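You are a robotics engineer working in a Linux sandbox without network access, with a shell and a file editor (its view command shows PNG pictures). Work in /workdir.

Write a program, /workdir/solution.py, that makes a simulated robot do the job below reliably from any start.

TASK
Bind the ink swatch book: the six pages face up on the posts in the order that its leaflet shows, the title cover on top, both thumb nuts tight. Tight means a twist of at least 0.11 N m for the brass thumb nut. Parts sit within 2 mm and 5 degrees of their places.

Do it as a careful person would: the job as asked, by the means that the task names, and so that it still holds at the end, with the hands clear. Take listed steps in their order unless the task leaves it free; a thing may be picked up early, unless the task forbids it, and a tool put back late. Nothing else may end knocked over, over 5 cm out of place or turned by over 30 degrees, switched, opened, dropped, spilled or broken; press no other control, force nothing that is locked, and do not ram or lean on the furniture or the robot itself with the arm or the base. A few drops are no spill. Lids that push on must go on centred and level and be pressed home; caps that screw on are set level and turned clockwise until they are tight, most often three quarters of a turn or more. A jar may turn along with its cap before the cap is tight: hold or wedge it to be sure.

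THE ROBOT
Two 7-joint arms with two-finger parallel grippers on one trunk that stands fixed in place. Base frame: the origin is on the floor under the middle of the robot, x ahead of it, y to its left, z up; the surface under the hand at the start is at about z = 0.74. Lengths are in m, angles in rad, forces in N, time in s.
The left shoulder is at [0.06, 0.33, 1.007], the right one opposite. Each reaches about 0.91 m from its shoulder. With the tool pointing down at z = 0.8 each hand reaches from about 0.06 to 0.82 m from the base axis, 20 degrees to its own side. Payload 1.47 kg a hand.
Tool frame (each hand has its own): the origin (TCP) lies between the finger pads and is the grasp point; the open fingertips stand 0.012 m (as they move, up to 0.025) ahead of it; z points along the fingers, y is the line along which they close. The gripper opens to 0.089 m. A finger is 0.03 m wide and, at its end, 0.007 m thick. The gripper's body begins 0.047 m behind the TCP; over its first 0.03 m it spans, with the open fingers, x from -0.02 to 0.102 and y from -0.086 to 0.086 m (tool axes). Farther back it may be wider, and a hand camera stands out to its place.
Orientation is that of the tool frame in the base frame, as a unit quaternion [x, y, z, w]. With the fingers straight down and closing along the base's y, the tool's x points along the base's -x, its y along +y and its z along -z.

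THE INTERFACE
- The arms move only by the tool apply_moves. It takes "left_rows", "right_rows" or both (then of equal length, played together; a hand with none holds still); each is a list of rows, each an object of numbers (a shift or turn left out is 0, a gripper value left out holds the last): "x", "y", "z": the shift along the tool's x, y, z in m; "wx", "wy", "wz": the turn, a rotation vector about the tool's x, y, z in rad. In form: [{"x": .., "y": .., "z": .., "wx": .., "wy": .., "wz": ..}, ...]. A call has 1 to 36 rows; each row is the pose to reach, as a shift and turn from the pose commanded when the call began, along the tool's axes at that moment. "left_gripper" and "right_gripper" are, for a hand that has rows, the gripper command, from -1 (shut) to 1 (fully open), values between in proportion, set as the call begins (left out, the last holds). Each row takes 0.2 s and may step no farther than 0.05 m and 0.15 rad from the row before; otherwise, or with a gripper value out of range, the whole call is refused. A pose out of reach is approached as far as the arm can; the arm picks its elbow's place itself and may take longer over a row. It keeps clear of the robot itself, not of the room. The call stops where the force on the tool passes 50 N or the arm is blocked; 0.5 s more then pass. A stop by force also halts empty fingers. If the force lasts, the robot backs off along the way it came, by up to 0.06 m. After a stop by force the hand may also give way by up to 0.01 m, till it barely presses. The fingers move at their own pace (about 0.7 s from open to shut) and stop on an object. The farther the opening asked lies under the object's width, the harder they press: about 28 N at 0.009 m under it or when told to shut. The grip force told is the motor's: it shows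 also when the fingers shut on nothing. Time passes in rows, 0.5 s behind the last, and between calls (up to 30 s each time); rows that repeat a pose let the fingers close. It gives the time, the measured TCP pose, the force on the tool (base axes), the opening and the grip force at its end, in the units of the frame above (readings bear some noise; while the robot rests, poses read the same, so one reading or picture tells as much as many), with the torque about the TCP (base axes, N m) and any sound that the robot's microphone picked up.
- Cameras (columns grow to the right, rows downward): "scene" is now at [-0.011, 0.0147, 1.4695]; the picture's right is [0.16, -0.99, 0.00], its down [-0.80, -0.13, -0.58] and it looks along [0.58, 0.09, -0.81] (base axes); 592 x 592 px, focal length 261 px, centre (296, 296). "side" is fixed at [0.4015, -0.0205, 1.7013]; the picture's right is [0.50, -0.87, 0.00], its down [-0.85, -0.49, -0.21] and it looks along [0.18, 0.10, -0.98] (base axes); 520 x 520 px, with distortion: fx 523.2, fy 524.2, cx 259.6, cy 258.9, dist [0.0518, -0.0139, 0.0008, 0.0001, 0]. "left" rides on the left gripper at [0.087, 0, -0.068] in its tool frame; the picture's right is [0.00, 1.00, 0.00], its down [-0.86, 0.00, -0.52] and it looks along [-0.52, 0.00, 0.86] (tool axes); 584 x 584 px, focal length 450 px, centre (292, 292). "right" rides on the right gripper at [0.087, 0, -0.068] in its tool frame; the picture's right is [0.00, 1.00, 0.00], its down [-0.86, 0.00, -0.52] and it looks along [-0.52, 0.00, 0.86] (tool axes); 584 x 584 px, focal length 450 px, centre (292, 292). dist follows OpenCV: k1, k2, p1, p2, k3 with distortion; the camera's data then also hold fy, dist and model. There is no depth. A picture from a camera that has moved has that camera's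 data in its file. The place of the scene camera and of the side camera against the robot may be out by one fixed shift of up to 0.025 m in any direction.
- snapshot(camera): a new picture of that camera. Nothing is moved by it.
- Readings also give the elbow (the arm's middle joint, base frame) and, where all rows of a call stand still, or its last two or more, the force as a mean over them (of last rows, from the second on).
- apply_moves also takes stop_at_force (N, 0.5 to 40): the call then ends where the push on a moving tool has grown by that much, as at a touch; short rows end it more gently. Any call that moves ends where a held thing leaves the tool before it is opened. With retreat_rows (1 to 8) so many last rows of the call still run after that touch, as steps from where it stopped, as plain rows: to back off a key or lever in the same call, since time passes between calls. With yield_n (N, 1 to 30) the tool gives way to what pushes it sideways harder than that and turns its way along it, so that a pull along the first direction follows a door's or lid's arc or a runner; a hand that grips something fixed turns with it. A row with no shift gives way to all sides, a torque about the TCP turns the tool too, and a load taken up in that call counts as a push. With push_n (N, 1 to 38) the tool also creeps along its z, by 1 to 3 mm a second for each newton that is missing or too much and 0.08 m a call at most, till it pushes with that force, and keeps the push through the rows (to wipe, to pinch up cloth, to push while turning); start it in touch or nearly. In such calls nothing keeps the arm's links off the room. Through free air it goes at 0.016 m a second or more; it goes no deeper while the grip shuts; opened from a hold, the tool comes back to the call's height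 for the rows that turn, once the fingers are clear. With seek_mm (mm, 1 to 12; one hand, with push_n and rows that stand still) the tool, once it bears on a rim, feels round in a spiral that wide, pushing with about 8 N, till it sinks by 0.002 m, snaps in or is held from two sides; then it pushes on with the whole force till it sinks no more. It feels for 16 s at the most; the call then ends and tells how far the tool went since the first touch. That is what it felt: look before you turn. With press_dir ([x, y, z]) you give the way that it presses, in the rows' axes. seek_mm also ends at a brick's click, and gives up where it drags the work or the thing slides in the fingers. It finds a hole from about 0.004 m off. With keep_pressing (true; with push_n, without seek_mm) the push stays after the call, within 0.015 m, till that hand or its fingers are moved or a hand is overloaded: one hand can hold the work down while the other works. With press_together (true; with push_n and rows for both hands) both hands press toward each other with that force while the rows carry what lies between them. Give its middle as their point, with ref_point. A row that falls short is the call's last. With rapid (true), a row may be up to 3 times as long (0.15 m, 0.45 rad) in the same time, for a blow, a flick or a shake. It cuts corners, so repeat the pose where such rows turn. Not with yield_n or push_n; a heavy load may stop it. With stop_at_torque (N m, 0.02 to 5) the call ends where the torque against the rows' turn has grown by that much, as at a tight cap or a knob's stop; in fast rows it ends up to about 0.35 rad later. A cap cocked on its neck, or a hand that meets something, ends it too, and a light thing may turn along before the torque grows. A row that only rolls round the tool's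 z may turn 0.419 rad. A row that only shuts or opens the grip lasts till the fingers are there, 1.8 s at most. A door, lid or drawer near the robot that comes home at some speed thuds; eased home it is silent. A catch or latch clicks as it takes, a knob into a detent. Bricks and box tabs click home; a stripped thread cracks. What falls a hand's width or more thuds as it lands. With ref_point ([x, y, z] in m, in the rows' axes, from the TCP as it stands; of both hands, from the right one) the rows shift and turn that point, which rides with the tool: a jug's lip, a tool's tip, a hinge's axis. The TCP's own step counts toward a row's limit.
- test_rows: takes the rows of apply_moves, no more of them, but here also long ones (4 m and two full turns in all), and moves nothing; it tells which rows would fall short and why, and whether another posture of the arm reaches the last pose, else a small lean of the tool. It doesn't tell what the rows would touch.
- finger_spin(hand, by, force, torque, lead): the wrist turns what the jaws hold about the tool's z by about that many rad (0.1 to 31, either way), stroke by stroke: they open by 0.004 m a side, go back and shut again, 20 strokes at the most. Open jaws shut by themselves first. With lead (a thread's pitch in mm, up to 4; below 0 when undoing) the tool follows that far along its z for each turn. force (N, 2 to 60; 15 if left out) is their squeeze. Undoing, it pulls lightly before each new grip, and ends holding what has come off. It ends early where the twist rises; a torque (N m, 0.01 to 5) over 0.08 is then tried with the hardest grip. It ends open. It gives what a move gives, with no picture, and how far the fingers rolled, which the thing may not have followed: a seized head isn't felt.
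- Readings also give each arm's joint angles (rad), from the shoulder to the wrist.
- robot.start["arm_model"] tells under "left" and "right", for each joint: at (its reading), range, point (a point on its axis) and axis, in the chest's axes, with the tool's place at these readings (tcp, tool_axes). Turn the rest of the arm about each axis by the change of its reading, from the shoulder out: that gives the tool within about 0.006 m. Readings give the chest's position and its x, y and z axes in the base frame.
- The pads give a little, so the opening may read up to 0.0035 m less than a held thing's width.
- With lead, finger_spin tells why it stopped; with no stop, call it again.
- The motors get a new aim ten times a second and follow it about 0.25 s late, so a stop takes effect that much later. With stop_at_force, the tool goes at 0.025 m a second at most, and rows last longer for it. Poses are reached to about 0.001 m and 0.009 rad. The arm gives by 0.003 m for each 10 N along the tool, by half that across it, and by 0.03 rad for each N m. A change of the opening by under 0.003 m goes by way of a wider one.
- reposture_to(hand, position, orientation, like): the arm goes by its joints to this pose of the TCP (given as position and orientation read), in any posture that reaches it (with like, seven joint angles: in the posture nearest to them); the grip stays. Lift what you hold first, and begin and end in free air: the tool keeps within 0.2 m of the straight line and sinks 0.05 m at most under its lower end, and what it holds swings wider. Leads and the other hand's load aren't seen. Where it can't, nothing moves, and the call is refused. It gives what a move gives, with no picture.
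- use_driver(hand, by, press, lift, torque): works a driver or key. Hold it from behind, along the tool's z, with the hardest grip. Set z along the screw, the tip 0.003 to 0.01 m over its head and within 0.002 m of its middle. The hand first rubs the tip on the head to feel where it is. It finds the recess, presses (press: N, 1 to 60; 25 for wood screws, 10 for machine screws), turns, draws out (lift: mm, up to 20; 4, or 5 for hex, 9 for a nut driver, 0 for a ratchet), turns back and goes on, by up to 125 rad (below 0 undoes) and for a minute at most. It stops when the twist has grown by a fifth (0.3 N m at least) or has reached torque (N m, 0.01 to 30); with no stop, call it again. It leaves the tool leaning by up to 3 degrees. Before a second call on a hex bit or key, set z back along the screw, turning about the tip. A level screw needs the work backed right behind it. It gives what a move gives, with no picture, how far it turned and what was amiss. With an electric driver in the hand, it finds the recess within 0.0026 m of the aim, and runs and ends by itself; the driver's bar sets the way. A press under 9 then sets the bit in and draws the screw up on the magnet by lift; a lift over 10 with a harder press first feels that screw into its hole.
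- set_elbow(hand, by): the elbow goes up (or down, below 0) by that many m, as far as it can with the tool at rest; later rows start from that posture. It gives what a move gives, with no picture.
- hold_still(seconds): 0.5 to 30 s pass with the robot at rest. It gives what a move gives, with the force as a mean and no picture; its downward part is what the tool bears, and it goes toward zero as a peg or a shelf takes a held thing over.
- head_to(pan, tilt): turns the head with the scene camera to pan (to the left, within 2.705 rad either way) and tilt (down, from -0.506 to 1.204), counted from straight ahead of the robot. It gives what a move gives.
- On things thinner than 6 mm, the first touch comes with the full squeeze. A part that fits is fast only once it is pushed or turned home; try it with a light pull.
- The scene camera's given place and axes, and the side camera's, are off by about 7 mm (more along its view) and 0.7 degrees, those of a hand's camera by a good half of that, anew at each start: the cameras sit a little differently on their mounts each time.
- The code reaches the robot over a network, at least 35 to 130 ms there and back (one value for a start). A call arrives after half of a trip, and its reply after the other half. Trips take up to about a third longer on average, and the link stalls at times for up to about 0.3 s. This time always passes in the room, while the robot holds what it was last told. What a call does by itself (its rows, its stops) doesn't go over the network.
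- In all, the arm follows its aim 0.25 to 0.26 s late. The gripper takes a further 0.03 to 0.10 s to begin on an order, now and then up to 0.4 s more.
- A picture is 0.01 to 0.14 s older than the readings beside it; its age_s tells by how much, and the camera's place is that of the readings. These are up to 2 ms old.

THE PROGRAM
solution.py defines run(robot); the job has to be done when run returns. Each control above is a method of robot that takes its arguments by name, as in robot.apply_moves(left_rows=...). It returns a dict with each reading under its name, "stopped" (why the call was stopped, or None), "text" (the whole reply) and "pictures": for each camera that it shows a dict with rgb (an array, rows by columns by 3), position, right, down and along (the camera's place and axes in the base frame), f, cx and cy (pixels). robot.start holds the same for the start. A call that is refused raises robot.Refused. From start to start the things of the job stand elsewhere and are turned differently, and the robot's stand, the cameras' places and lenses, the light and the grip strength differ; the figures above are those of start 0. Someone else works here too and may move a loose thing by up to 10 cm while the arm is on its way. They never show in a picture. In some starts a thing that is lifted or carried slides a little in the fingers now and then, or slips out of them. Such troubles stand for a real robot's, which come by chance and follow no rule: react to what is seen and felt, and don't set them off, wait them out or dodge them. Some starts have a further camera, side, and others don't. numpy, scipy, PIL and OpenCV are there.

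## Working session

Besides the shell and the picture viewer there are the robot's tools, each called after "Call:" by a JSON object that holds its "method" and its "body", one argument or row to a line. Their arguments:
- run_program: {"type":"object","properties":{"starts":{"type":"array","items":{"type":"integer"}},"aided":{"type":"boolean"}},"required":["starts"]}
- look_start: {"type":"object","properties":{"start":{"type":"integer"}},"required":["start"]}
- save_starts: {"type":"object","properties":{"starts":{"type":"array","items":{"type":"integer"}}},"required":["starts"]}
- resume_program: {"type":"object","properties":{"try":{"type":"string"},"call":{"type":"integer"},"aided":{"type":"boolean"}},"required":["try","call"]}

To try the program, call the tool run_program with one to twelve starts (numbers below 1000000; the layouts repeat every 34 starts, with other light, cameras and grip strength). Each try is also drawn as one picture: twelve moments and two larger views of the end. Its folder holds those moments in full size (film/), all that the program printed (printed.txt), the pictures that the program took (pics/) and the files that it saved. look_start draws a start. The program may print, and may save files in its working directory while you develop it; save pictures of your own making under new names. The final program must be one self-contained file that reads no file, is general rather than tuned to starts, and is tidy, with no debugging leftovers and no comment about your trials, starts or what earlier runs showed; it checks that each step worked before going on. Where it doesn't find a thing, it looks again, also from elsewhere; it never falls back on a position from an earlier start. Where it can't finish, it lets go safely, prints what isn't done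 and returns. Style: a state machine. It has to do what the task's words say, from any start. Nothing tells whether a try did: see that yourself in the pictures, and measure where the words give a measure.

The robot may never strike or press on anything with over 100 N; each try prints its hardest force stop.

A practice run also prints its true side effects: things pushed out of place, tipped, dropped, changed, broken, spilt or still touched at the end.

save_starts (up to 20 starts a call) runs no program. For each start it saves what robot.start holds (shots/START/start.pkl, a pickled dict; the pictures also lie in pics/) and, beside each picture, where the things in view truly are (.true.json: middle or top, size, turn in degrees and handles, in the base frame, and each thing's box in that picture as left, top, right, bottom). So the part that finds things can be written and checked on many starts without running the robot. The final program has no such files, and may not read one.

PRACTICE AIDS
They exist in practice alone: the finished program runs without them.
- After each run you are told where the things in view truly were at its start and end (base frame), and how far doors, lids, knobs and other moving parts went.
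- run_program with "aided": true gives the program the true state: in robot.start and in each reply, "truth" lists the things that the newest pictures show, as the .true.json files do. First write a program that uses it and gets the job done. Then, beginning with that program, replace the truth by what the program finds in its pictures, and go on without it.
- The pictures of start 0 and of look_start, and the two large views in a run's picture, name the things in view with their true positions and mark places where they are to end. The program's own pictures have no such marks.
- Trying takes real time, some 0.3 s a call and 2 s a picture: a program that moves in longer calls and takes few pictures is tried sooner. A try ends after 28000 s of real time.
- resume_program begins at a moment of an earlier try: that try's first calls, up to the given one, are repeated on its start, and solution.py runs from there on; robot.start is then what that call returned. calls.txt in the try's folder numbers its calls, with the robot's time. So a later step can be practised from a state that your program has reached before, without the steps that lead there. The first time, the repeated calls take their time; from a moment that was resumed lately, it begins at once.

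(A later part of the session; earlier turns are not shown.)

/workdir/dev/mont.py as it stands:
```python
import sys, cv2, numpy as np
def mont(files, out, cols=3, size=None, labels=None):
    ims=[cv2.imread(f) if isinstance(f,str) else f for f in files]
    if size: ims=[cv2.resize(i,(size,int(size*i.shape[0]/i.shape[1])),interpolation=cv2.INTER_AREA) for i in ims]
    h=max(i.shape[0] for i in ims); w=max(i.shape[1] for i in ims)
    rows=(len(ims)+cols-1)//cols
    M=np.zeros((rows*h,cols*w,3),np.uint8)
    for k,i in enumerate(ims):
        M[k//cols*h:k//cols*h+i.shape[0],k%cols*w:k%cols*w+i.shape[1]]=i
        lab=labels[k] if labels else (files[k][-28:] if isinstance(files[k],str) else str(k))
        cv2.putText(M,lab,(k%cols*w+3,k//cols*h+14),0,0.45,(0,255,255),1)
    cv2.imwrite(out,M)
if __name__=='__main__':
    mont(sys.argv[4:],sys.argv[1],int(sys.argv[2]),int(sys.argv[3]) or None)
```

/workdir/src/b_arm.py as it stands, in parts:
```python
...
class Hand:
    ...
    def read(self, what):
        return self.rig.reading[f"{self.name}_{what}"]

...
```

```bash
cd /workdir && sed -n 281,560p src/h_binder.py; sed -n 860,925p runs/020_start240/log.txt | cut -c1-230
```

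```text
        scene, name = self.scene, self.job
        seat, presses = scene.seat(name), self.lately[State.PRESS_SHEET]
        here = [self.hand.look()] if np.linalg.norm(self.hand.pose.p - seat.p) < 0.09 else []
        views = itertools.chain(here, self.looks_at(seat.p, 0.17, [(90, -10), (270, -10)]))
        fits = ((refit_sheet(name, guess, [view]), view) for view in views for guess in (seat, scene.sheets[name].pose))
        sheet, view = next(((sheet, view) for sheet, view in fits
                            if sheet and sheet.support > CLEARLY_SEEN and sheet.read_name(view) in (name, None)), (None, None))
        if sheet is None or not scene.threaded(sheet):
            return State.FIND_SHEET
        scene.sheets[name] = sheet
        high = (sheet.pose.place(HOLES) - seat.place(HOLES))[:, 2].max()
        if high > (0.005 if presses else 0.0022) or sheet.pose.tilt > 2.5 * DEG:
            return State.PRESS_SHEET if presses < 2 + self.lately[State.PUSH_SHEET] else State.PICK_SHEET
        posts = refit_cover(scene.cover.pose, [view], SHIFTED, scene.stack + sheet.size[2])
        doubt = posts.support < 0.65 or gap(posts.pose, scene.cover.pose) > 0.003 or self.lately[State.BACK_OFF] > 1
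        if doubt and not self.lately[State.FIND_POSTS]:
            return State.FIND_POSTS
        scene.bound.append(scene.sheets.pop(name).name)
        return State.CHOOSE

    def find_posts(self):
        """Measure anew where the posts stand, since the board may have been shifted."""
        scene = self.scene
        threaded = scene.threaded(scene.sheets[self.job])
        cover = self.measure_cover(scene.cover.pose, SHIFTED, scene.stack + threaded * sheet_size(self.job)[2])
        if cover is None:
            raise Trouble("the posts are not to be seen")
        scene.set_cover(cover)
        return State.CHECK_SHEET if threaded else State.FIND_SHEET

    def press_sheet(self):
        """Push a sheet that hangs on the posts down with the shut fingers, between the posts."""
        scene = self.scene
        spot = scene.seat(self.job).place(HOLES.mean(axis=0) * 0.8)
        options = [(0.6 * rank + abs(pitch) / 20, hand, downward(scene.cover.pose.yaw + yaw * DEG, pitch * DEG))
                   for (rank, hand), yaw, pitch in itertools.product(enumerate(self.hands), (90, 270), (0, -10, -20))]

        def assess(hand, R):
            pose = Pose(spot - R[:, 2] * tip_reach(0), R)
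            return scene.effort(hand, pose), (hand, pose)
        hand, pose = cheapest(options, assess)
        self.use(hand)
        self.go(pose.raised(POST_HEIGHT + 0.005), 0.0)
        hand.lower(pose.raised(-0.002), 6)
        hand.travel(pose.raised(POST_HEIGHT + 0.07))
        return State.CHECK_SHEET

    # ------------------------------------------------------------ the nuts
    def find_nut(self):
        scene = self.scene
        searches = itertools.chain(self.looks_at(self.nut.pose.p, 0.3, [(180, -25)]) if self.nut else [],
                                   self.overviews(self.nut and self.nut.pose.p))
        while True:
            for guess in sorted(scene.nuts, key=lambda nut: (nut is not self.nut, np.linalg.norm(nut.pose.p - scene.post(self.job)))):
                nut = self.measure_loose_nut(guess.pose.p)
                scene.nuts.remove(guess)
                post = nut and scene.post_under(nut)
                if post is not None:
                    scene.on_post[post], self.nut = scene.on_post[post] or nut, None
                    return State.CHOOSE
                if nut:
                    scene.nuts = [nut] + [other for other in scene.nuts if other not in scene.nuts_near(nut.pose.p, 1.3 * NUT_RADIUS)]
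                    self.nut = nut
                    return State.PICK_NUT
                if guess is self.nut:
                    break
            view = next(searches, None)
            if view is None:
                raise Trouble("no loose nut is to be seen")
            self.note_nuts(view)

    def pick_nut(self):
        scene, nut = self.scene, self.nut
        grasp = plan_nut_grasp(scene, nut, self.hands, self.job, self.failed) or plan_nut_rescue(scene, nut, self.hands, self.failed)
        if grasp is None:
            self.trouble = "a nut can't be grasped where it lies"
            self.nut = next((other for other in scene.nuts if other is not nut), nut)
            return State.FIND_NUT
        self.use(grasp.hand)
        hand = self.hand
        if self.tries[State.PICK_NUT, self.job] == 1 or self.posts_seen_by is not hand:
            scene.set_cover(self.measure_cover(scene.cover.pose, HARDLY_MOVED, scene.stack) or scene.cover)
            self.posts_seen_by = hand
        self.go(grasp.pose.raised(HOVER), grasp.opening)
        view = hand.look()
        seen = best_nut([nut.pose], [view], (0.005, 0.005, 0.00003, 0.002, 0.002, 0.002))
        if seen.support < 0.5 / (1 + len(self.failed)):
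            self.failed.append(grasp.pose)
            return State.FIND_NUT
        if not self.close_on(grasp._replace(pose=grasp.pose.shifted(seen.pose.p - nut.pose.p))):
            self.note_nuts(view, 1.3 * NUT_RADIUS)
            return State.FIND_NUT
        view = hand.look()
        held = best_nut([seen.pose], [view], (0.002, 0.002, 0.00003, 0.002, 0.002, 0.002))
        self.grip = view.tool.inverse() @ (held if held.support > 0.5 else seen).pose
        self.rest_pitch = grasp.then
        scene.nuts.remove(nut)
        hand.travel(hand.pose.raised(0.03))
        self.lately.clear()
        return State.SET_NUT if grasp.then is None else State.LAY_NUT_DOWN

    def see_held_nut(self):
        """Take a picture and bring the grip up to date. Returns the nut's pose."""
        view = self.hand.look()
        last = view.tool @ self.grip
        nut = best_nut([last], [view], (0.0002, 0.0002, 0.0002, 0.002, 0.002, 0.002))
        if nut.support < 0.55 or np.linalg.norm(nut.pose.p - last.p) > 0.0008:
            starts = [last.shifted(view.tool.R[:, 0] * x - UP * z) for x in (-0.003, 0, 0.003) for z in (0, 0.002, 0.004)]
            nut = best_nut(starts, [view], (0.0002, 0.0002, 0.002, 0.02, 0.02, 0.02), last)
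            self.grip = view.tool.inverse() @ nut.pose
        if nut.support < 0.4 or not self.hand.holds(self.width):
            self.grip = view.tool.inverse() @ last
            raise Trouble("the nut is not seen in the hand")
        return view.tool @ self.grip

    def nut_load(self):
        return self.grip.p + 1.1 * NUT_RADIUS * np.vstack([np.eye(3), -np.eye(3)])

    def lay_nut_down(self):
        upright = np.clip(upright_pitch(self.grip.R[:, 2]), -60 * DEG, 20 * DEG)
        pose = nut_rest_pose(self.scene, self.hand, self.grip, upright if self.rest_pitch is None else self.rest_pitch)[1]
        if pose is None:
            pose = self.hand.pose.raised(-self.scene.heights(self.hand.pose.place(self.nut_load())).min())
        self.go(pose.raised(0.015), load=self.nut_load())
        self.hand.lower(pose.raised(-0.003), TOUCH, 0.012)
        self.let_go()
        return State.FIND_NUT

    def set_nut(self):
        scene, hand, index = self.scene, self.hand, self.job
        tip = scene.post(index)
        pose = nut_on_post_pose(scene, hand, index, self.grip, -0.2 * NUT_SLIDE)[1]
        if pose is None:
            return State.LAY_NUT_DOWN
        for over in (TRAVEL_GAP, 0.003, 0.003, 0.003, 0.003):
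            R = swing(pose.R @ self.grip.R[:, 2], UP) @ pose.R
            pose = Pose(tip + UP * NUT_FOOT - R @ self.grip.p, R)
            self.go(pose.raised(over), load=self.nut_load())
            miss = self.see_held_nut().place(-UP * NUT_FOOT) - tip
            if over < TRAVEL_GAP and np.linalg.norm(miss[:2]) < 0.0007:
                break

        def sunk():
            return tip[2] + NUT_FOOT - (hand.pose @ self.grip).p[2]
        hand.lower(pose.raised(-NUT_SLIDE - 0.002), TOUCH, 0.02)
        if sunk() < 0.6 * NUT_SLIDE:
            hand.play([hand.pose] * 3, push_n=8, seek_mm=3, press_dir=(-hand.pose.R[2]).tolist())
        self.see_held_nut()
        if sunk() < 0.6 * NUT_SLIDE:
            hand.travel(hand.pose.raised(TRAVEL_GAP))
            return State.SET_NUT
        self.let_go()
        scene.nuts.remove(self.nut)
        scene.on_post[index] = Nut(Pose(tip + UP * (NUT_FOOT - NUT_SLIDE)))
        return State.SPIN_NUT

    def reach_round_nut(self):
        """Put the open fingers round the nut on the post. Returns the tool's axes, or None if no nut is there."""
        scene, index = self.scene, self.job
        plan = plan_turning(scene, self.hands, scene.on_post[index].pose.p)
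        if plan is None:
            raise Trouble("a post is out of reach")
        hand, R = plan
        self.use(hand)
        self.go(round_nut(scene.on_post[index].pose.p, R).raised(0.02), NUT_OPENING)
        self.nut, scene.on_post[index] = scene.on_post[index], self.nut_on_post(index, [hand.look()])
        if scene.on_post[index] is None:
            self.seated[index] = False
            scene.nuts.append(self.nut)
            return None
        self.nut = None
        if hand.lower(round_nut(scene.on_post[index].pose.p, R), 4):
            raise Trouble("the fingers don't get round a nut")
        return R

    def turn_by_strokes(self, R, strokes):
        """Turn the nut with the whole arm, pressing lightly. Returns why the turning was stopped, or None."""
        hand, middle = self.hand, self.scene.on_post[self.job].pose.p

        def arc(start, end):
            return [round_nut(middle, R, angle) for angle in np.linspace(start, end, math.ceil(abs(end - start) / 0.13) + 1)[1:]]
        for stroke in range(strokes):
            if hand.play(arc(-STROKE / 2 if stroke else 0, STROKE / 2)):
                raise Trouble("the fingers don't get round a nut")
            hand.set_opening(2 * NUT_RADIUS - SQUEEZE)
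            if not hand.holds(2 * NUT_RADIUS):
                raise Trouble("the fingers don't hold the nut")
            stopped = hand.play(arc(STROKE / 2, -STROKE / 2), stop_at_torque=NUT_TORQUE, push_n=3, press_dir=(-hand.pose.R[2]).tolist())
            hand.set_opening(NUT_OPENING)
            if stopped:
                return stopped
            middle = middle - UP * STROKE / (2 * math.pi) * THREAD_PITCH_MM / 1000
        return None

    def spin_nut(self):
        """Run the nut down: with the wrist alone if the hand can stand upright over it."""
        R, hand = self.reach_round_nut(), self.hand
        if R is None:
            return State.FIND_NUT
        if slope(-R[:, 2]) < DEG:
            stopped = hand.act("finger_spin", hand=hand.name, by=31.0, force=15, torque=NUT_TORQUE, lead=THREAD_PITCH_MM)["stopped"]
        else:
            stopped = self.turn_by_strokes(R, 6)
        self.seated[self.job] = "torque" in (stopped or "")
        hand.travel(hand.pose.raised(0.02))
        return State.CHOOSE

    def tighten(self):
        """With both nuts run down, turn this one till the twist at the wrist says that it is tight."""
        R, hand = self.reach_round_nut(), self.hand
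        if R is None:
            return State.FIND_NUT
        self.tight[self.job] = "torque" in (self.turn_by_strokes(R, 6) or "")
        hand.travel(hand.pose.raised(0.02))
        return State.CHOOSE

    # ------------------------------------------------------------ the end
    def inspect(self):
        """Make sure that both nuts sit right down on the title cover."""
        scene = self.scene
        top = scene.cover.pose.raised(scene.stack).p
        views = list(self.looks_at(top, 0.19, [(90, 0), (180, 0), (270, 0)]))
        for index in (0, 1):
            nut = self.nut_on_post(index, views)
            if nut is None or nut.pose.p[2] > top[2] + NUT_FOOT + 0.002:
                self.seated[index] = self.tight[index] = False
        return State.CLEAR if all(self.tight) else State.CHOOSE

    def recover(self):
        """Get the hand free, and go on from what it still holds."""
        hand = self.hand
        if self.grip is not None and not hand.holds(self.width):
            self.note_held_thing()
        if self.grip is None and hand.read("grip_force") > 5:
            hand.set_opening(hand.opening + SQUEEZE)
        height = hand.parking.p[2] - hand.pose.p[2]
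        if height > 0:
            hand.move(hand.pose.raised(height if isinstance(self.trouble, Stuck) else min(height, 0.03)))
        if isinstance(self.trouble, Stuck):
            hand.reposture(hand.parking)
        if self.scene.cover is None:
            return State.STAND_BY
        if self.grip is not None and self.job in self.order:
            return State.THREAD_SHEET if self.lately[State.RECOVER] < 3 else State.LAY_SHEET_DOWN
        if self.grip is not None:
            return State.SET_NUT if self.lately[State.RECOVER] < 3 and self.rest_pitch is None else State.LAY_NUT_DOWN
        if self.order and self.job in self.order[len(self.scene.bound):]:
            return State.FIND_SHEET
        return State.CHOOSE

    def give_up(self):
        sheets = [name for name in self.order or (*INKS, TITLE) if name not in self.scene.bound]
        print(f"Not done ({self.trouble}). Sheets not bound: {', '.join(sheets) or 'none'}. Nuts not tight: {self.tight.count(False)}.")
        if self.grip is not None and self.job in self.order:
            self.lay_sheet_down()
        elif self.grip is not None:
            self.lay_nut_down()
        return State.CLEAR

    def clear(self):
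        if self.hand.read("grip_force") > 5:
            self.hand.set_opening(self.hand.opening + SQUEEZE)
        for hand in self.hands:
            self.park(hand)


def run(robot):
    Binder(robot).run()
      brass_spots 0.0s: [array([618.6, 102.2]), array([605.6,  16.2])]
      brass_spots 0.0s: [array([616.3,  97.6]), array([606.3,   2.6]), array([608.3, 159.6])]
      brass_spots 0.0s: [array([616.9, 102.9]), array([619.9,   8.9])]
      brass_spots 0.0s: [array([618.6, 102.2]), array([605.6,  16.2])]
      measure_nut 1.5s: [609.    6.5 763.2] tilt89.3 az-106 s0.86/1.00 T[609.   8. 762.] yaw163.0 tilt90 T[617. 102. 778.] yaw-128.0 tilt0
PICK_NUT 1 t939 c462 real1584
      plan_nut_grasp 1.3s: right [603.8 -11.7 780.7] y-106 p-70 r0 open30 touchFalse then None
    c463 t945 apply_ r n13 [607.4  -4.4 840.4] y-101 p-54 r8 o30.2 g0 F[ 0.4 -0.4 -0.1] el[ 30.3 -44.7 113.2] q[-0.6  1.1  1.1 -1.5] gripper=-0.33 STOP stopped in row 11 (right hand): the arm was blocked; the commanded pose is now
      LEAN the right forearm leant on something, up to 29 N
RECOVER 1 t945 c463 real1589 !! stopped in row 11 (right hand): the arm was blocked; the commanded pose is now the measured one
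    c464 t946 apply_ r n2 [605.6  -4.1 845.8] y-101 p-54 r8 o30.2 g0 F[0.1 0.2 0.2] el[ 30.2 -44.4 113.8] q[-0.6  1.   1.1 -1.4]  STOP stopped in row 2 (right hand): the arm was blocked; the commanded pose is now the measured one
      LEAN the right forearm leant on something, up to 19 N
CHOOSE 1 t946 c464 real1590
FIND_NUT 1 t946 c464 real1590
    c465 t950 apply_ r n21 [608.3   3.2 844.6] y110 p11 r-8 o88.9 g0 F[-0.5  0.3 -0.1] el[ 23.9 -22.9 122.2] q[ 0.5  0.6 -0.   1.5] gripper=1.0 
    c466 t953 apply_ r n9 [607.8   5.2 840. ] y60 p0 r0 o88.9 g0 F[0.5 0.5 0.5] el[ 24.2 -18.3 119. ] q[ 0.7  0.7 -0.3  2.5]  
    c467 LOOK v152 r [608.2   5.9 839.8] y60 p-0 r0
      brass_spots 0.0s: [array([609.7,   8.1]), array([622.7, 118.1]), array([611.7, 185.1]), array([703.7, 167.1])]
    c468 t957 apply_ r n17 [609.7   6.8 841.1] y180 p0 r-0 o88.9 g0 F[-0.5  0.3  0. ] el[ 26.6 -21.9 119.4] q[0.5 0.7 0.1 0.6] gripper=1.0 
    c469 LOOK v153 r [608.9   6.8 841.2] y180 p0 r-0
      brass_spots 0.0s: [array([608.8,   6.7]), array([608.8, 107.7])]
    c470 t961 apply_ r n17 [609.    7.8 840.7] y-60 p0 r0 o88.9 g0 F[ 0.  -0.4 -0.3] el[ 28.7 -25.6 118.4] q[ 0.2  0.8  0.5 -1.3] gripper=1.0 
    c471 LOOK v154 r [609.4   7.1 840.6] y-60 p0 r0
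      brass_spots 0.0s: [array([627. , 105.8]), array([610. ,   5.8])]
      brass_spots 0.0s: [array([609.7,   8.1]), array([622.7, 118.1]), array([611.7, 185.1]), array([703.7, 167.1])]
      brass_spots 0.0s: [array([608.8,   6.7]), array([608.8, 107.7])]
      brass_spots 0.0s: [array([627. , 105.8]), array([610. ,   5.8])]
      measure_nut 1.4s: [609.1   6.4 763.2] tilt89.7 az-107 s0.84/1.00 T[609.   8. 762.] yaw163.0 tilt90 T[617. 102. 778.] yaw-128.0 tilt0
PICK_NUT 1 t961 c471 real1608
      plan_nut_grasp 1.3s: right [603.6 -11.7 780.7] y-107 p-70 r0 open30 touchFalse then None
    c472 t966 apply_ r n13 [604.7  -7.9 836.9] y-102 p-55 r8 o29.4 g0 F[ 0.2 -0.1  0.3] el[ 30.3 -44.7 113.5] q[-0.6  1.   1.1 -1.6] gripper=-0.33 STOP stopped in row 11 (right hand): the arm was blocked; the commanded pose is now
      LEAN the right forearm leant on something, up to 27 N
RECOVER 1 t966 c472 real1614 !! stopped in row 11 (right hand): the arm was blocked; the commanded pose is now the measured one
    c473 t968 apply_ r n2 [602.7   6.9 859.8] y-102 p-55 r8 o29.4 g0 F[-0.4 -0.1  0.7] el[ 30.  -43.6 115. ] q[-0.6  1.   1.2 -1.5]  STOP stopped in row 2 (right hand): the arm was blocked (forearm on something outside); the comma
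      LEAN the right forearm leant on something, up to 27 N
CHOOSE 1 t968 c473 real1616
FIND_NUT 1 t968 c473 real1616
    c474 t973 apply_ r n21 [606.9   6.2 847.2] y110 p11 r-9 o88.8 g0 F[-0.4  0.8 -1.2] el[ 23.4 -22.7 122.6] q[ 0.6  0.6 -0.1  1.5] gripper=1.0 
    c475 t976 apply_ r n9 [608.7   5.4 840.8] y60 p-0 r-0 o88.8 g0 F[-0.6  0.1  0.9] el[ 23.8 -17.8 118.9] q[ 0.8  0.7 -0.3  2.5]  
    c476 LOOK v155 r [608.9   5.8 840.6] y60 p-0 r-0
      brass_spots 0.0s: [array([623.1, 118.1]), array([610.1,   8.1]), array([611.1, 184.1]), array([704.1, 167.1])]
    c477 t980 apply_ r n17 [610.1   6.1 841.5] y-180 p0 r-0 o88.8 g0 F[-0.1 -0.4 -0.1] el[ 26.2 -21.9 119.2] q[0.5 0.7 0.1 0.6] gripper=1.0 
    c478 LOOK v156 r [609.5   6.  841.6] y-180 p0 r-0
      brass_spots 0.0s: [array([609.1,   6.9]), array([609.1, 106.9])]
    c479 t984 apply_ r n17 [608.9   6.7 839.5] y-60 p0 r0 o88.8 g0 F[ 0.  -0.5 -0.8] el[ 28.6 -25.5 118.5] q[ 0.2  0.8  0.5 -1.3] gripper=1.0 
    c480 LOOK v157 r [609.3   6.2 839.7] y-60 p0 r0
      brass_spots 0.0s: [array([627.3, 106.8]), array([609.3,   5.8])]
      brass_spots 0.0s: [array([623.1, 118.1]), array([610.1,   8.1]), array([611.1, 184.1]), array([704.1, 167.1])]
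      brass_spots 0.0s: [array([609.1,   6.9]), array([609.1, 106.9])]
      brass_spots 0.0s: [array([627.3, 106.8]), array([609.3,   5.8])]
      measure_nut 1.4s: [609.    6.3 763.2] tilt89.1 az-107 s0.82/1.00 T[609.   8. 762.] yaw163.0 tilt90 T[617. 102. 778.] yaw-128.0 tilt0
PICK_NUT 1 t984 c480 real1635
      plan_nut_grasp 1.3s: right [603.6 -11.8 780.7] y-107 p-70 r0 open30 touchFalse then None
    c481 t990 apply_ r n13 [603.   -4.4 838.5] y-101 p-56 r7 o29.7 g0 F[-0.5  0.1 -0.2] el[ 30.2 -44.7 113.1] q[-0.6  1.1  1.2 -1.6] gripper=-0.33 STOP stopped in row 11 (right hand): the arm was blocked (forearm on something outs
      LEAN the right forearm leant on something, up to 40 N
RECOVER 1 t990 c481 real1641 !! stopped in row 11 (right hand): the arm was blocked (forearm on something outside); the commanded pose is now the measured one
    c482 t990 apply_ r n2 [598.8   0.2 850.3] y-101 p-56 r7 o29.7 g0 F[-0.5 -0.1  0.7] el[ 30.  -44.6 113.8] q[-0.6  1.   1.2 -1.6]  STOP stopped in row 2 (right hand): the arm was blocked; the commanded pose is now the measured o
      LEAN the right forearm leant on something, up to 37 N
CHOOSE 1 t990 c482 real1642
FIND_NUT 1 t990 c482 real1642
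    c483 t995 apply_ r n21 [606.3   3.  844.5] y110 p11 r-8 o88.4 g0 F[-0.2 -0.1  0. ] el[ 23.7 -22.3 122.1] q[ 0.5  0.6 -0.   1.5] gripper=1.0 
      LEAN the right forearm leant on something, up to 14 N
    c484 t998 apply_ r n9 [608.2   6.5 840.4] y60 p0 r-0 o88.4 g0 F[-0.3  0.7 -0.8] el[ 23.5 -17.8 119.1] q[ 0.8  0.7 -0.3  2.5]  
    c485 LOOK v158 r [608.7   7.1 840.5] y60 p0 r-0
      brass_spots 0.0s: [array([623.8, 119.1]), array([609.8,   8.1]), array([610.8, 184.1]), array([704.8, 166.1])]
    c486 t1002 apply_ r n17 [610.6   4.6 840.8] y-180 p-0 r0 o88.4 g0 F[-0.2 -0.1 -0.1] el[ 26.2 -21.6 119. ] q[0.5 0.7 0.1 0.6] gripper=1.0 
```

```bash
cd /workdir && ls runs/020_start222 | grep -v -E '^(v|s)[0-9]+' ; ls runs/020_start222/film runs/020_start222/pics | head -40; ls shots | head -50; grep -m3 -n "find_cover\|measure_cover" runs/020_start222/log.txt runs/020_start240/log.txt | cut -c1-200
```

```text
calls.txt
film
film.png
log.txt
pics
printed.txt
solution.py
runs/020_start222/film:
00_0s.png
01_45s.png
02_76s.png
03_114s.png
04_166s.png
05_210s.png
06_293s.png
07_367s.png
08_628s.png
09_870s.png
10_982s.png
11_1119s.png

runs/020_start222/pics:
000_left.json
000_left.png
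000_right.json
000_right.png
000_scene.json
000_scene.png
000_side.json
000_side.png
004_left.json
004_left.png
005_right.json
005_right.png
009_left.json
009_left.png
011_left.json
011_left.png
014_left.json
014_left.png
016_left.json
016_left.png
019_left.json
019_left.png
021_left.json
021_left.png
024_left.json
0
1
10
11
12
13
14
15
16
17
18
19
2
20
21
22
23
24
25
26
27
28
29
3
30
31
32
33
34
35
36
37
38
39
4
5
6
7
8
9
runs/020_start222/log.txt:7:      find_cover 0.1s: [602.2  70.  757.2] yaw-89.8 tilt0.0 s0.97
runs/020_start222/log.txt:10:      find_cover 0.2s: [590.  -47.9 745.9] yaw-3.1 tilt0.0 s0.79
runs/020_start222/log.txt:42:      find_cover 0.1s: [600.3  70.6 757.1] yaw-89.8 tilt0.0 s0.95
runs/020_start240/log.txt:7:      find_cover 0.2s: [600.1  68.5 767.7] yaw-89.6 tilt0.0 s0.94
runs/020_start240/log.txt:10:      find_cover 0.2s: None
runs/020_start240/log.txt:42:      find_cover 0.1s: [600.6  70.1 755.9] yaw-89.9 tilt0.0 s0.91
```

```bash
cd /workdir && python3 dev/mont.py /tmp/m.png 3 560 runs/020_start222/pics/000_scene.png runs/020_start222/pics/000_side.png runs/020_start222/film/08_628s.png runs/020_start240/pics/000_scene.png runs/020_start240/film/09_*.png runs/020_start240/film/08_*.png; ls runs/020_start240/film
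```

```text
00_0s.png
01_45s.png
02_75s.png
03_113s.png
04_172s.png
05_258s.png
06_330s.png
07_460s.png
08_665s.png
09_931s.png
10_1037s.png
11_1270s.png
```

View /tmp/m.png

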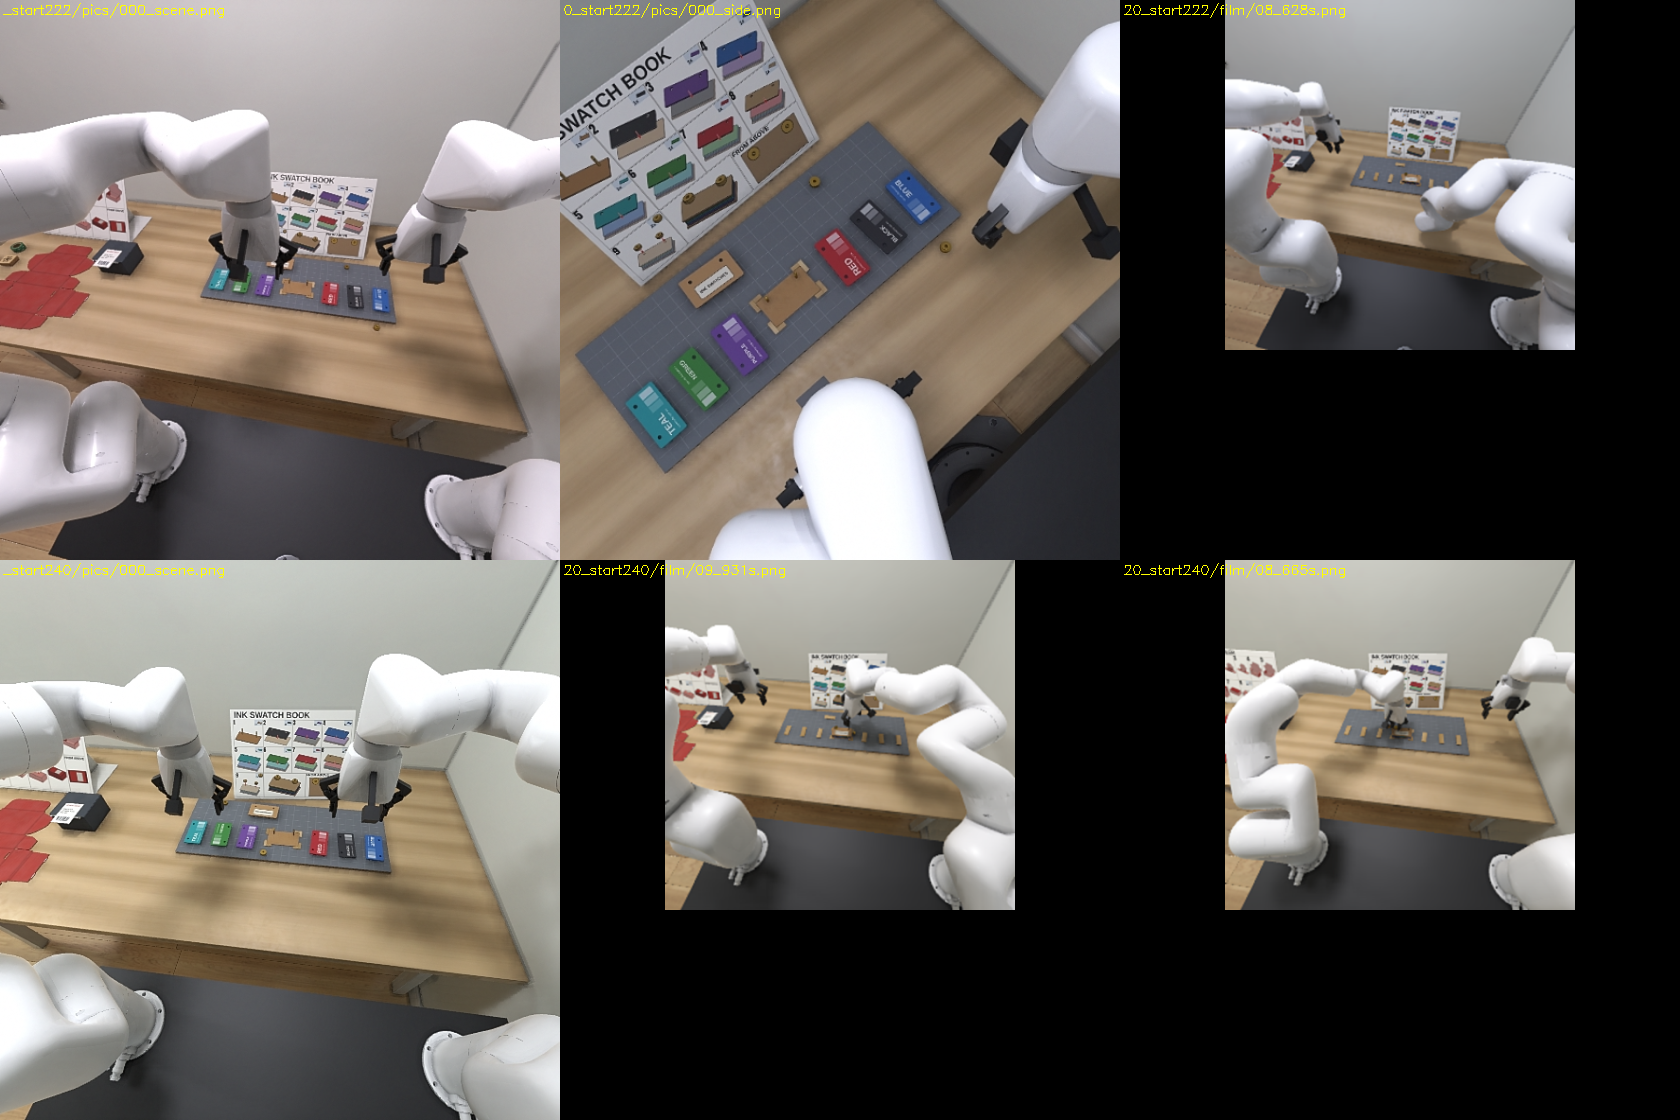

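```bash
cd /workdir && cat > dev/elbows.py <<'E'
import sys,glob,re,numpy as np
pat=re.compile(r'c(\d+) t(\d+) (\w+) ([lr]) n(\d+) \[(.*?)\] y(\S+) p(\S+) r(\S+) .*?el\[(.*?)\] q\[(.*?)\](.*)')
def calls(f):
    st=''
    for l in open(f):
        if re.match(r'[A-Z_]+ ',l): st=l.split()[0]
        m=pat.search(l)
        if m: yield dict(c=int(m[1]),ctl=m[3],h=m[4],n=int(m[5]),p=np.array(m[6].split(),float),y=float(m[7]),pi=float(m[8]),r=float(m[9]),el=np.array(m[10].split(),float),q=np.array(m[11].split(),float),rest=m[12],st=st)
if __name__=='__main__':
  for b in sys.argv[1:]:
    for d in sorted(glob.glob(f'runs/{b}_*')):
        f=d+'/log.txt'; t=open(f).read()
        m=re.search(r'measure_cover: \[(.*?)\]',t); cy=float(m[1].split()[1])/10
        C=list(calls(f)); s=int(d.split('start')[1])
        out=[]
        for h,sg in (('l',1),('r',-1)):
            c=[x for x in C if x['h']==h and x['c']>2]
            w=max(c,key=lambda x:sg*x['el'][1]); out.append(f"{h} el {w['el'][1]:.0f} rel {sg*(w['el'][1]-cy):.0f} {w['st'][:10]} c{w['c']}")
        print(d[5:],s%34,f'cy{cy:.0f}',' | '.join(out),'set_el',sum(x['ctl']=='set_el' for x in C),'LEAN'*('leant' in t))
E
python3 dev/elbows.py 016 019 020
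```

```text
016_start105 3 cy-3 l el 36 rel 39 CALIBRATE_ c10 | r el -38 rel 36 CALIBRATE_ c31 set_el 0 
016_start109 7 cy2 l el 39 rel 37 CALIBRATE_ c10 | r el -42 rel 44 CALIBRATE_ c31 set_el 2 
016_start112 10 cy7 l el 37 rel 30 CALIBRATE_ c10 | r el -38 rel 45 CALIBRATE_ c31 set_el 2 
016_start114 12 cy-3 l el 35 rel 37 CALIBRATE_ c10 | r el -52 rel 49 LAY_NUT_DO c193 set_el 42 
016_start117 15 cy-3 l el 34 rel 37 CALIBRATE_ c10 | r el -38 rel 35 PICK_NUT c251 set_el 2 
016_start120 18 cy7 l el 37 rel 30 CALIBRATE_ c10 | r el -38 rel 45 CALIBRATE_ c31 set_el 2 
016_start123 21 cy7 l el 38 rel 31 CALIBRATE_ c11 | r el -38 rel 45 CALIBRATE_ c33 set_el 0 
016_start125 23 cy7 l el 39 rel 32 CALIBRATE_ c12 | r el -40 rel 47 CALIBRATE_ c33 set_el 0 
016_start128 26 cy-3 l el 34 rel 37 CALIBRATE_ c10 | r el -36 rel 33 CALIBRATE_ c31 set_el 4 
016_start130 28 cy-3 l el 34 rel 37 CALIBRATE_ c10 | r el -36 rel 33 CALIBRATE_ c31 set_el 4 
016_start131 29 cy7 l el 40 rel 33 CALIBRATE_ c10 | r el -40 rel 47 CALIBRATE_ c31 set_el 2 
016_start132 30 cy7 l el 38 rel 31 CALIBRATE_ c10 | r el -38 rel 45 CALIBRATE_ c32 set_el 0 
019_start181 11 cy2 l el 35 rel 33 CALIBRATE_ c10 | r el -36 rel 38 FIND_NUT c338 set_el 6 
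019_start184 14 cy7 l el 37 rel 30 PICK_SHEET c105 | r el -36 rel 43 CALIBRATE_ c31 set_el 3 
019_start187 17 cy12 l el 39 rel 27 PICK_SHEET c134 | r el -35 rel 47 CALIBRATE_ c32 set_el 44 
019_start190 20 cy2 l el 48 rel 46 LAY_NUT_DO c383 | r el -39 rel 41 CALIBRATE_ c31 set_el 4 
019_start193 23 cy7 l el 39 rel 32 CALIBRATE_ c10 | r el -40 rel 47 CALIBRATE_ c31 set_el 1 
019_start196 26 cy-3 l el 34 rel 37 CALIBRATE_ c23 | r el -36 rel 33 CALIBRATE_ c32 set_el 5 
019_start199 29 cy7 l el 40 rel 33 CALIBRATE_ c10 | r el -41 rel 48 CALIBRATE_ c32 set_el 6 
019_start202 32 cy2 l el 35 rel 33 CALIBRATE_ c10 | r el -35 rel 37 CALIBRATE_ c31 set_el 3 
019_start205 1 cy2 l el 36 rel 34 CALIBRATE_ c10 | r el -38 rel 40 CALIBRATE_ c31 set_el 1 
019_start208 4 cy2 l el 50 rel 48 LAY_NUT_DO c537 | r el -39 rel 41 CALIBRATE_ c31 set_el 7 
019_start211 7 cy2 l el 39 rel 37 CALIBRATE_ c11 | r el -42 rel 44 CALIBRATE_ c34 set_el 4 
019_start214 10 cy7 l el 37 rel 30 CALIBRATE_ c10 | r el -37 rel 44 CALIBRATE_ c31 set_el 1 
020_start216 12 cy-3 l el 36 rel 39 LAY_NUT_DO c460 | r el -39 rel 36 FIND_NUT c303 set_el 3 
020_start219 15 cy-3 l el 35 rel 38 PICK_SHEET c89 | r el -38 rel 35 PICK_NUT c301 set_el 3 
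020_start222 18 cy7 l el 37 rel 30 CALIBRATE_ c10 | r el -44 rel 51 FIND_NUT c345 set_el 7 LEAN
020_start225 21 cy7 l el 37 rel 30 CALIBRATE_ c10 | r el -38 rel 46 CALIBRATE_ c31 set_el 4 
020_start228 24 cy2 l el 50 rel 48 LAY_NUT_DO c347 | r el -48 rel 49 LAY_NUT_DO c305 set_el 7 
020_start231 27 cy12 l el 38 rel 26 CALIBRATE_ c10 | r el -35 rel 47 CALIBRATE_ c34 set_el 0 
020_start234 30 cy7 l el 38 rel 31 CALIBRATE_ c11 | r el -38 rel 46 CALIBRATE_ c32 set_el 1 
020_start237 33 cy-3 l el 42 rel 45 LAY_NUT_DO c573 | r el -49 rel 46 PICK_NUT c491 set_el 5 
020_start240 2 cy7 l el 50 rel 43 LAY_NUT_DO c502 | r el -45 rel 52 PICK_NUT c463 set_el 6 LEAN
020_start243 5 cy-8 l el 35 rel 43 FIND_NUT c406 | r el -39 rel 31 CALIBRATE_ c31 set_el 3 
020_start246 8 cy-8 l el 36 rel 44 THREAD_SHE c146 | r el -39 rel 31 CALIBRATE_ c31 set_el 4 
020_start248 10 cy7 l el 38 rel 31 CALIBRATE_ c10 | r el -39 rel 46 CALIBRATE_ c33 set_el 5 
```

```bash
cd /workdir && cat > /tmp/se.py <<'E'
import sys,glob; sys.path.insert(0,'dev')
from elbows import *
n=0
for d in sorted(glob.glob('runs/020_*'))[:6]:
    C=list(calls(d+'/log.txt'))
    for a,b in zip(C,C[1:]):
        if b['ctl']=='set_el' and n<60 :
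            n+=1
            if n%2: print(d[-3:],b['c'],b['h'],a['el'],a['q'][:3],'->',b['el'],b['q'][:3],b['rest'][:20],b['p']-a['p'])
E
python3 /tmp/se.py; grep -l "leant" runs/*/log.txt runs/*/printed.txt 2>/dev/null
```

```text
216 171 l [ 30.4  20.2 111.8] [0.4 1.  0.7] -> [ 27.4  17.2 114. ] [0.6 0.9 0.3]  by=0.03  [0.7 0.  0.6]
216 304 r [ 26.6 -38.7 121.7] [-0.5  0.7  0.9] -> [ 24.5 -32.8 123.8] [-0.1  0.5  0.5]  by=0.03  [-0.2 -0.2 -0.1]
219 94 l [ 28.5  27.4 119.4] [0.1 0.7 0.7] -> [ 26.1  24.  120.8] [0.3 0.7 0.4]  by=0.02  [ 0.8 -0.2  0.5]
222 319 r [ 20.6 -14.4 118.8] [ 1.   0.8 -0.6] -> [ 23.5 -20.  120.9] [ 0.7  0.7 -0.3]  by=0.02  [0.3 0.2 0.2]
222 343 r [ 17.  -39.1 127.7] [-0.9  0.4  1.3] -> [ 15.6 -35.2 128.6] [-0.7  0.2  1.1]  by=0.02  [-0.4 -0.6 -0.5]
222 349 r [ 21.7 -36.7 125.5] [-0.5  0.5  1.1] -> [ 18.2 -31.  127.7] [-0.1  0.3  0.6]  by=0.03  [0.2 0.3 0. ]
222 418 r [ 33.7 -39.2 109. ] [-0.3  1.2  0.8] -> [ 33.3 -33.6 112.3] [-0.1  1.   0.4]  by=0.04  [ 0.  -0.2 -0.1]
225 315 r [ 31.4 -26.  114.4] [0.1 1.  0.9] -> [ 25.9 -19.5 118.3] [0.6 0.8 0.2]  by=0.04  [ 0.3 -0.6 -0.6]
225 465 r [ 21.7 -12.8 116.6] [ 1.1  0.9 -0.7] -> [ 23.3 -16.8 118.3] [ 0.8  0.8 -0.4]  by=0.02  [ 0.2  0.  -0.3]
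228 306 r [ 30.6 -47.5 109. ] [-0.7  1.2  0.9] -> [ 32.1 -38.4 113.7] [-0.3  0.9  0.3]  by=0.05  [ 1.  -0.8  1. ]
228 356 l [ 24.7  19.2 119. ] [ 0.8  0.8 -0.7] -> [ 26.1  23.9 120.8] [ 0.5  0.7 -0.3]  by=0.02  [-0.2 -0.2  0.2]
228 426 r [ 33.  -44.5 104.4] [-0.6  1.4  1.1] -> [ 32.9 -33.9 113.3] [-0.1  1.   0.4]  by=0.1  [0.8 0.2 1.4]
runs/011_start0/log.txt
runs/020_start222/log.txt
runs/020_start240/log.txt
runs/003_start0/printed.txt
```

```bash
cd /workdir && sed -n 1,40p dev/t_slide.py | head -40; grep -n " c2[89] \| c3[0-6] " runs/019_start199/log.txt | cut -c1-170
```

```text
from t_plan import *
def load(run, k):
    n=int(run.split('start')[1])%34
    class R: start=pickle.load(open(f'/workdir/shots/{n}/start.pkl','rb'))
    rig=Rig(R); s=pickle.load(open(f'/workdir/runs/{run}/s{k:03d}.pkl','rb')); sc=Scene()
    sc.set_cover(PostCover(Pose(*s['cover']),ON_A_LEVEL)); sc.leaflet_foot=s['foot']; sc.risers=dict(enumerate(Pose(*r) for r in s['risers']))
    sc.sheets={n:Sheet(n,Pose(*p)) for n,p in s['sheets'].items()}; sc.bound=s['bound']; sc.nuts=[Nut(Pose(*p)) for p in s['nuts']]
    sc.on_post=[p and Nut(Pose(*p)) for p in s['on_post']]
    for h in rig.hands: h.parking.p[1]=sc.board.p[1]+0.38*h.side; h.pictured=h.parking
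    return rig,sc,s
if __name__=='__main__':
  for k in map(int,sys.argv[2:]):
    rig,sc,s=load(sys.argv[1],k); sh=sc.sheets[s['job']]
    t=time.time(); g=plan_sheet_grasp(sc,sh,rig.hands,[],False); print(sh.pose.p*1e3,sh.pose.tilt/DEG,g and (desc(g.pose),g.touch),'%.1fs'%(time.time()-t))
    t=time.time(); p=plan_slide(sc,sh,rig.hands); print('   ',p and (p[0].name,p[1].p*1e3,desc(p[1]),p[2]*1e3),'%.1fs'%(time.time()-t))
52:    c28 t55 apply_ r n2 [ 683.  -132.6  884. ] y180 p-15 r-0 o88.6 g0 F[ 0.  -0.2  1.6] el[ 24.4 -27.  123.4] q[0.3 0.5 0.  0.4]  
53:    c29 LOOK v13 r [ 682.4 -132.5  883.5] y180 p-15 r-0
54:    c30 t58 apply_ r n13 [688.8 -19.6 880.6] y-90 p-0 r0 o88.6 g0 F[ 0.7 -0.7 -0.3] el[ 31.6 -23.1 112.4] q[ 0.3  1.   0.3 -1. ] gripper=1.0 
55:    c31 LOOK v14 r [689.2 -20.3 880.8] y-90 p-0 r0
56:    c32 t61 apply_ r n7 [ 684.5 -253.   881.1] y-90 p-28 r0 o88.6 g0 F[-0.6  0.1  0.7] el[ 27.4 -40.8 120.2] q[-0.5  0.7  0.6 -1.6] gripper=1.0 
57:    c33 t62 apply_ r n2 [ 690.5 -250.3  878.6] y-90 p-28 r-0 o88.6 g0 F[-0.5 -0.1 -0.2] el[ 28.1 -40.2 119.3] q[-0.4  0.7  0.6 -1.6]  
58:    c34 LOOK v15 r [ 690.7 -250.1  878.6] y-90 p-28 r-0
65:    c35 t72 apply_ r n21 [677.7  20.9 849.2] y113 p-2 r-13 o88.6 g0 F[-0.1  0.2 -1. ] el[ 26.2 -18.4 117.2] q[ 0.7  0.8 -0.2  1.7] gripper=1.0 
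66:    c36 t74 apply_ r n4 [677.4  58.5 845.8] y90 p-0 r-15 o88.6 g0 F[0.1 0.1 0.3] el[ 25.5 -15.5 114.7] q[ 0.8  0.9 -0.3  2.1]  
```

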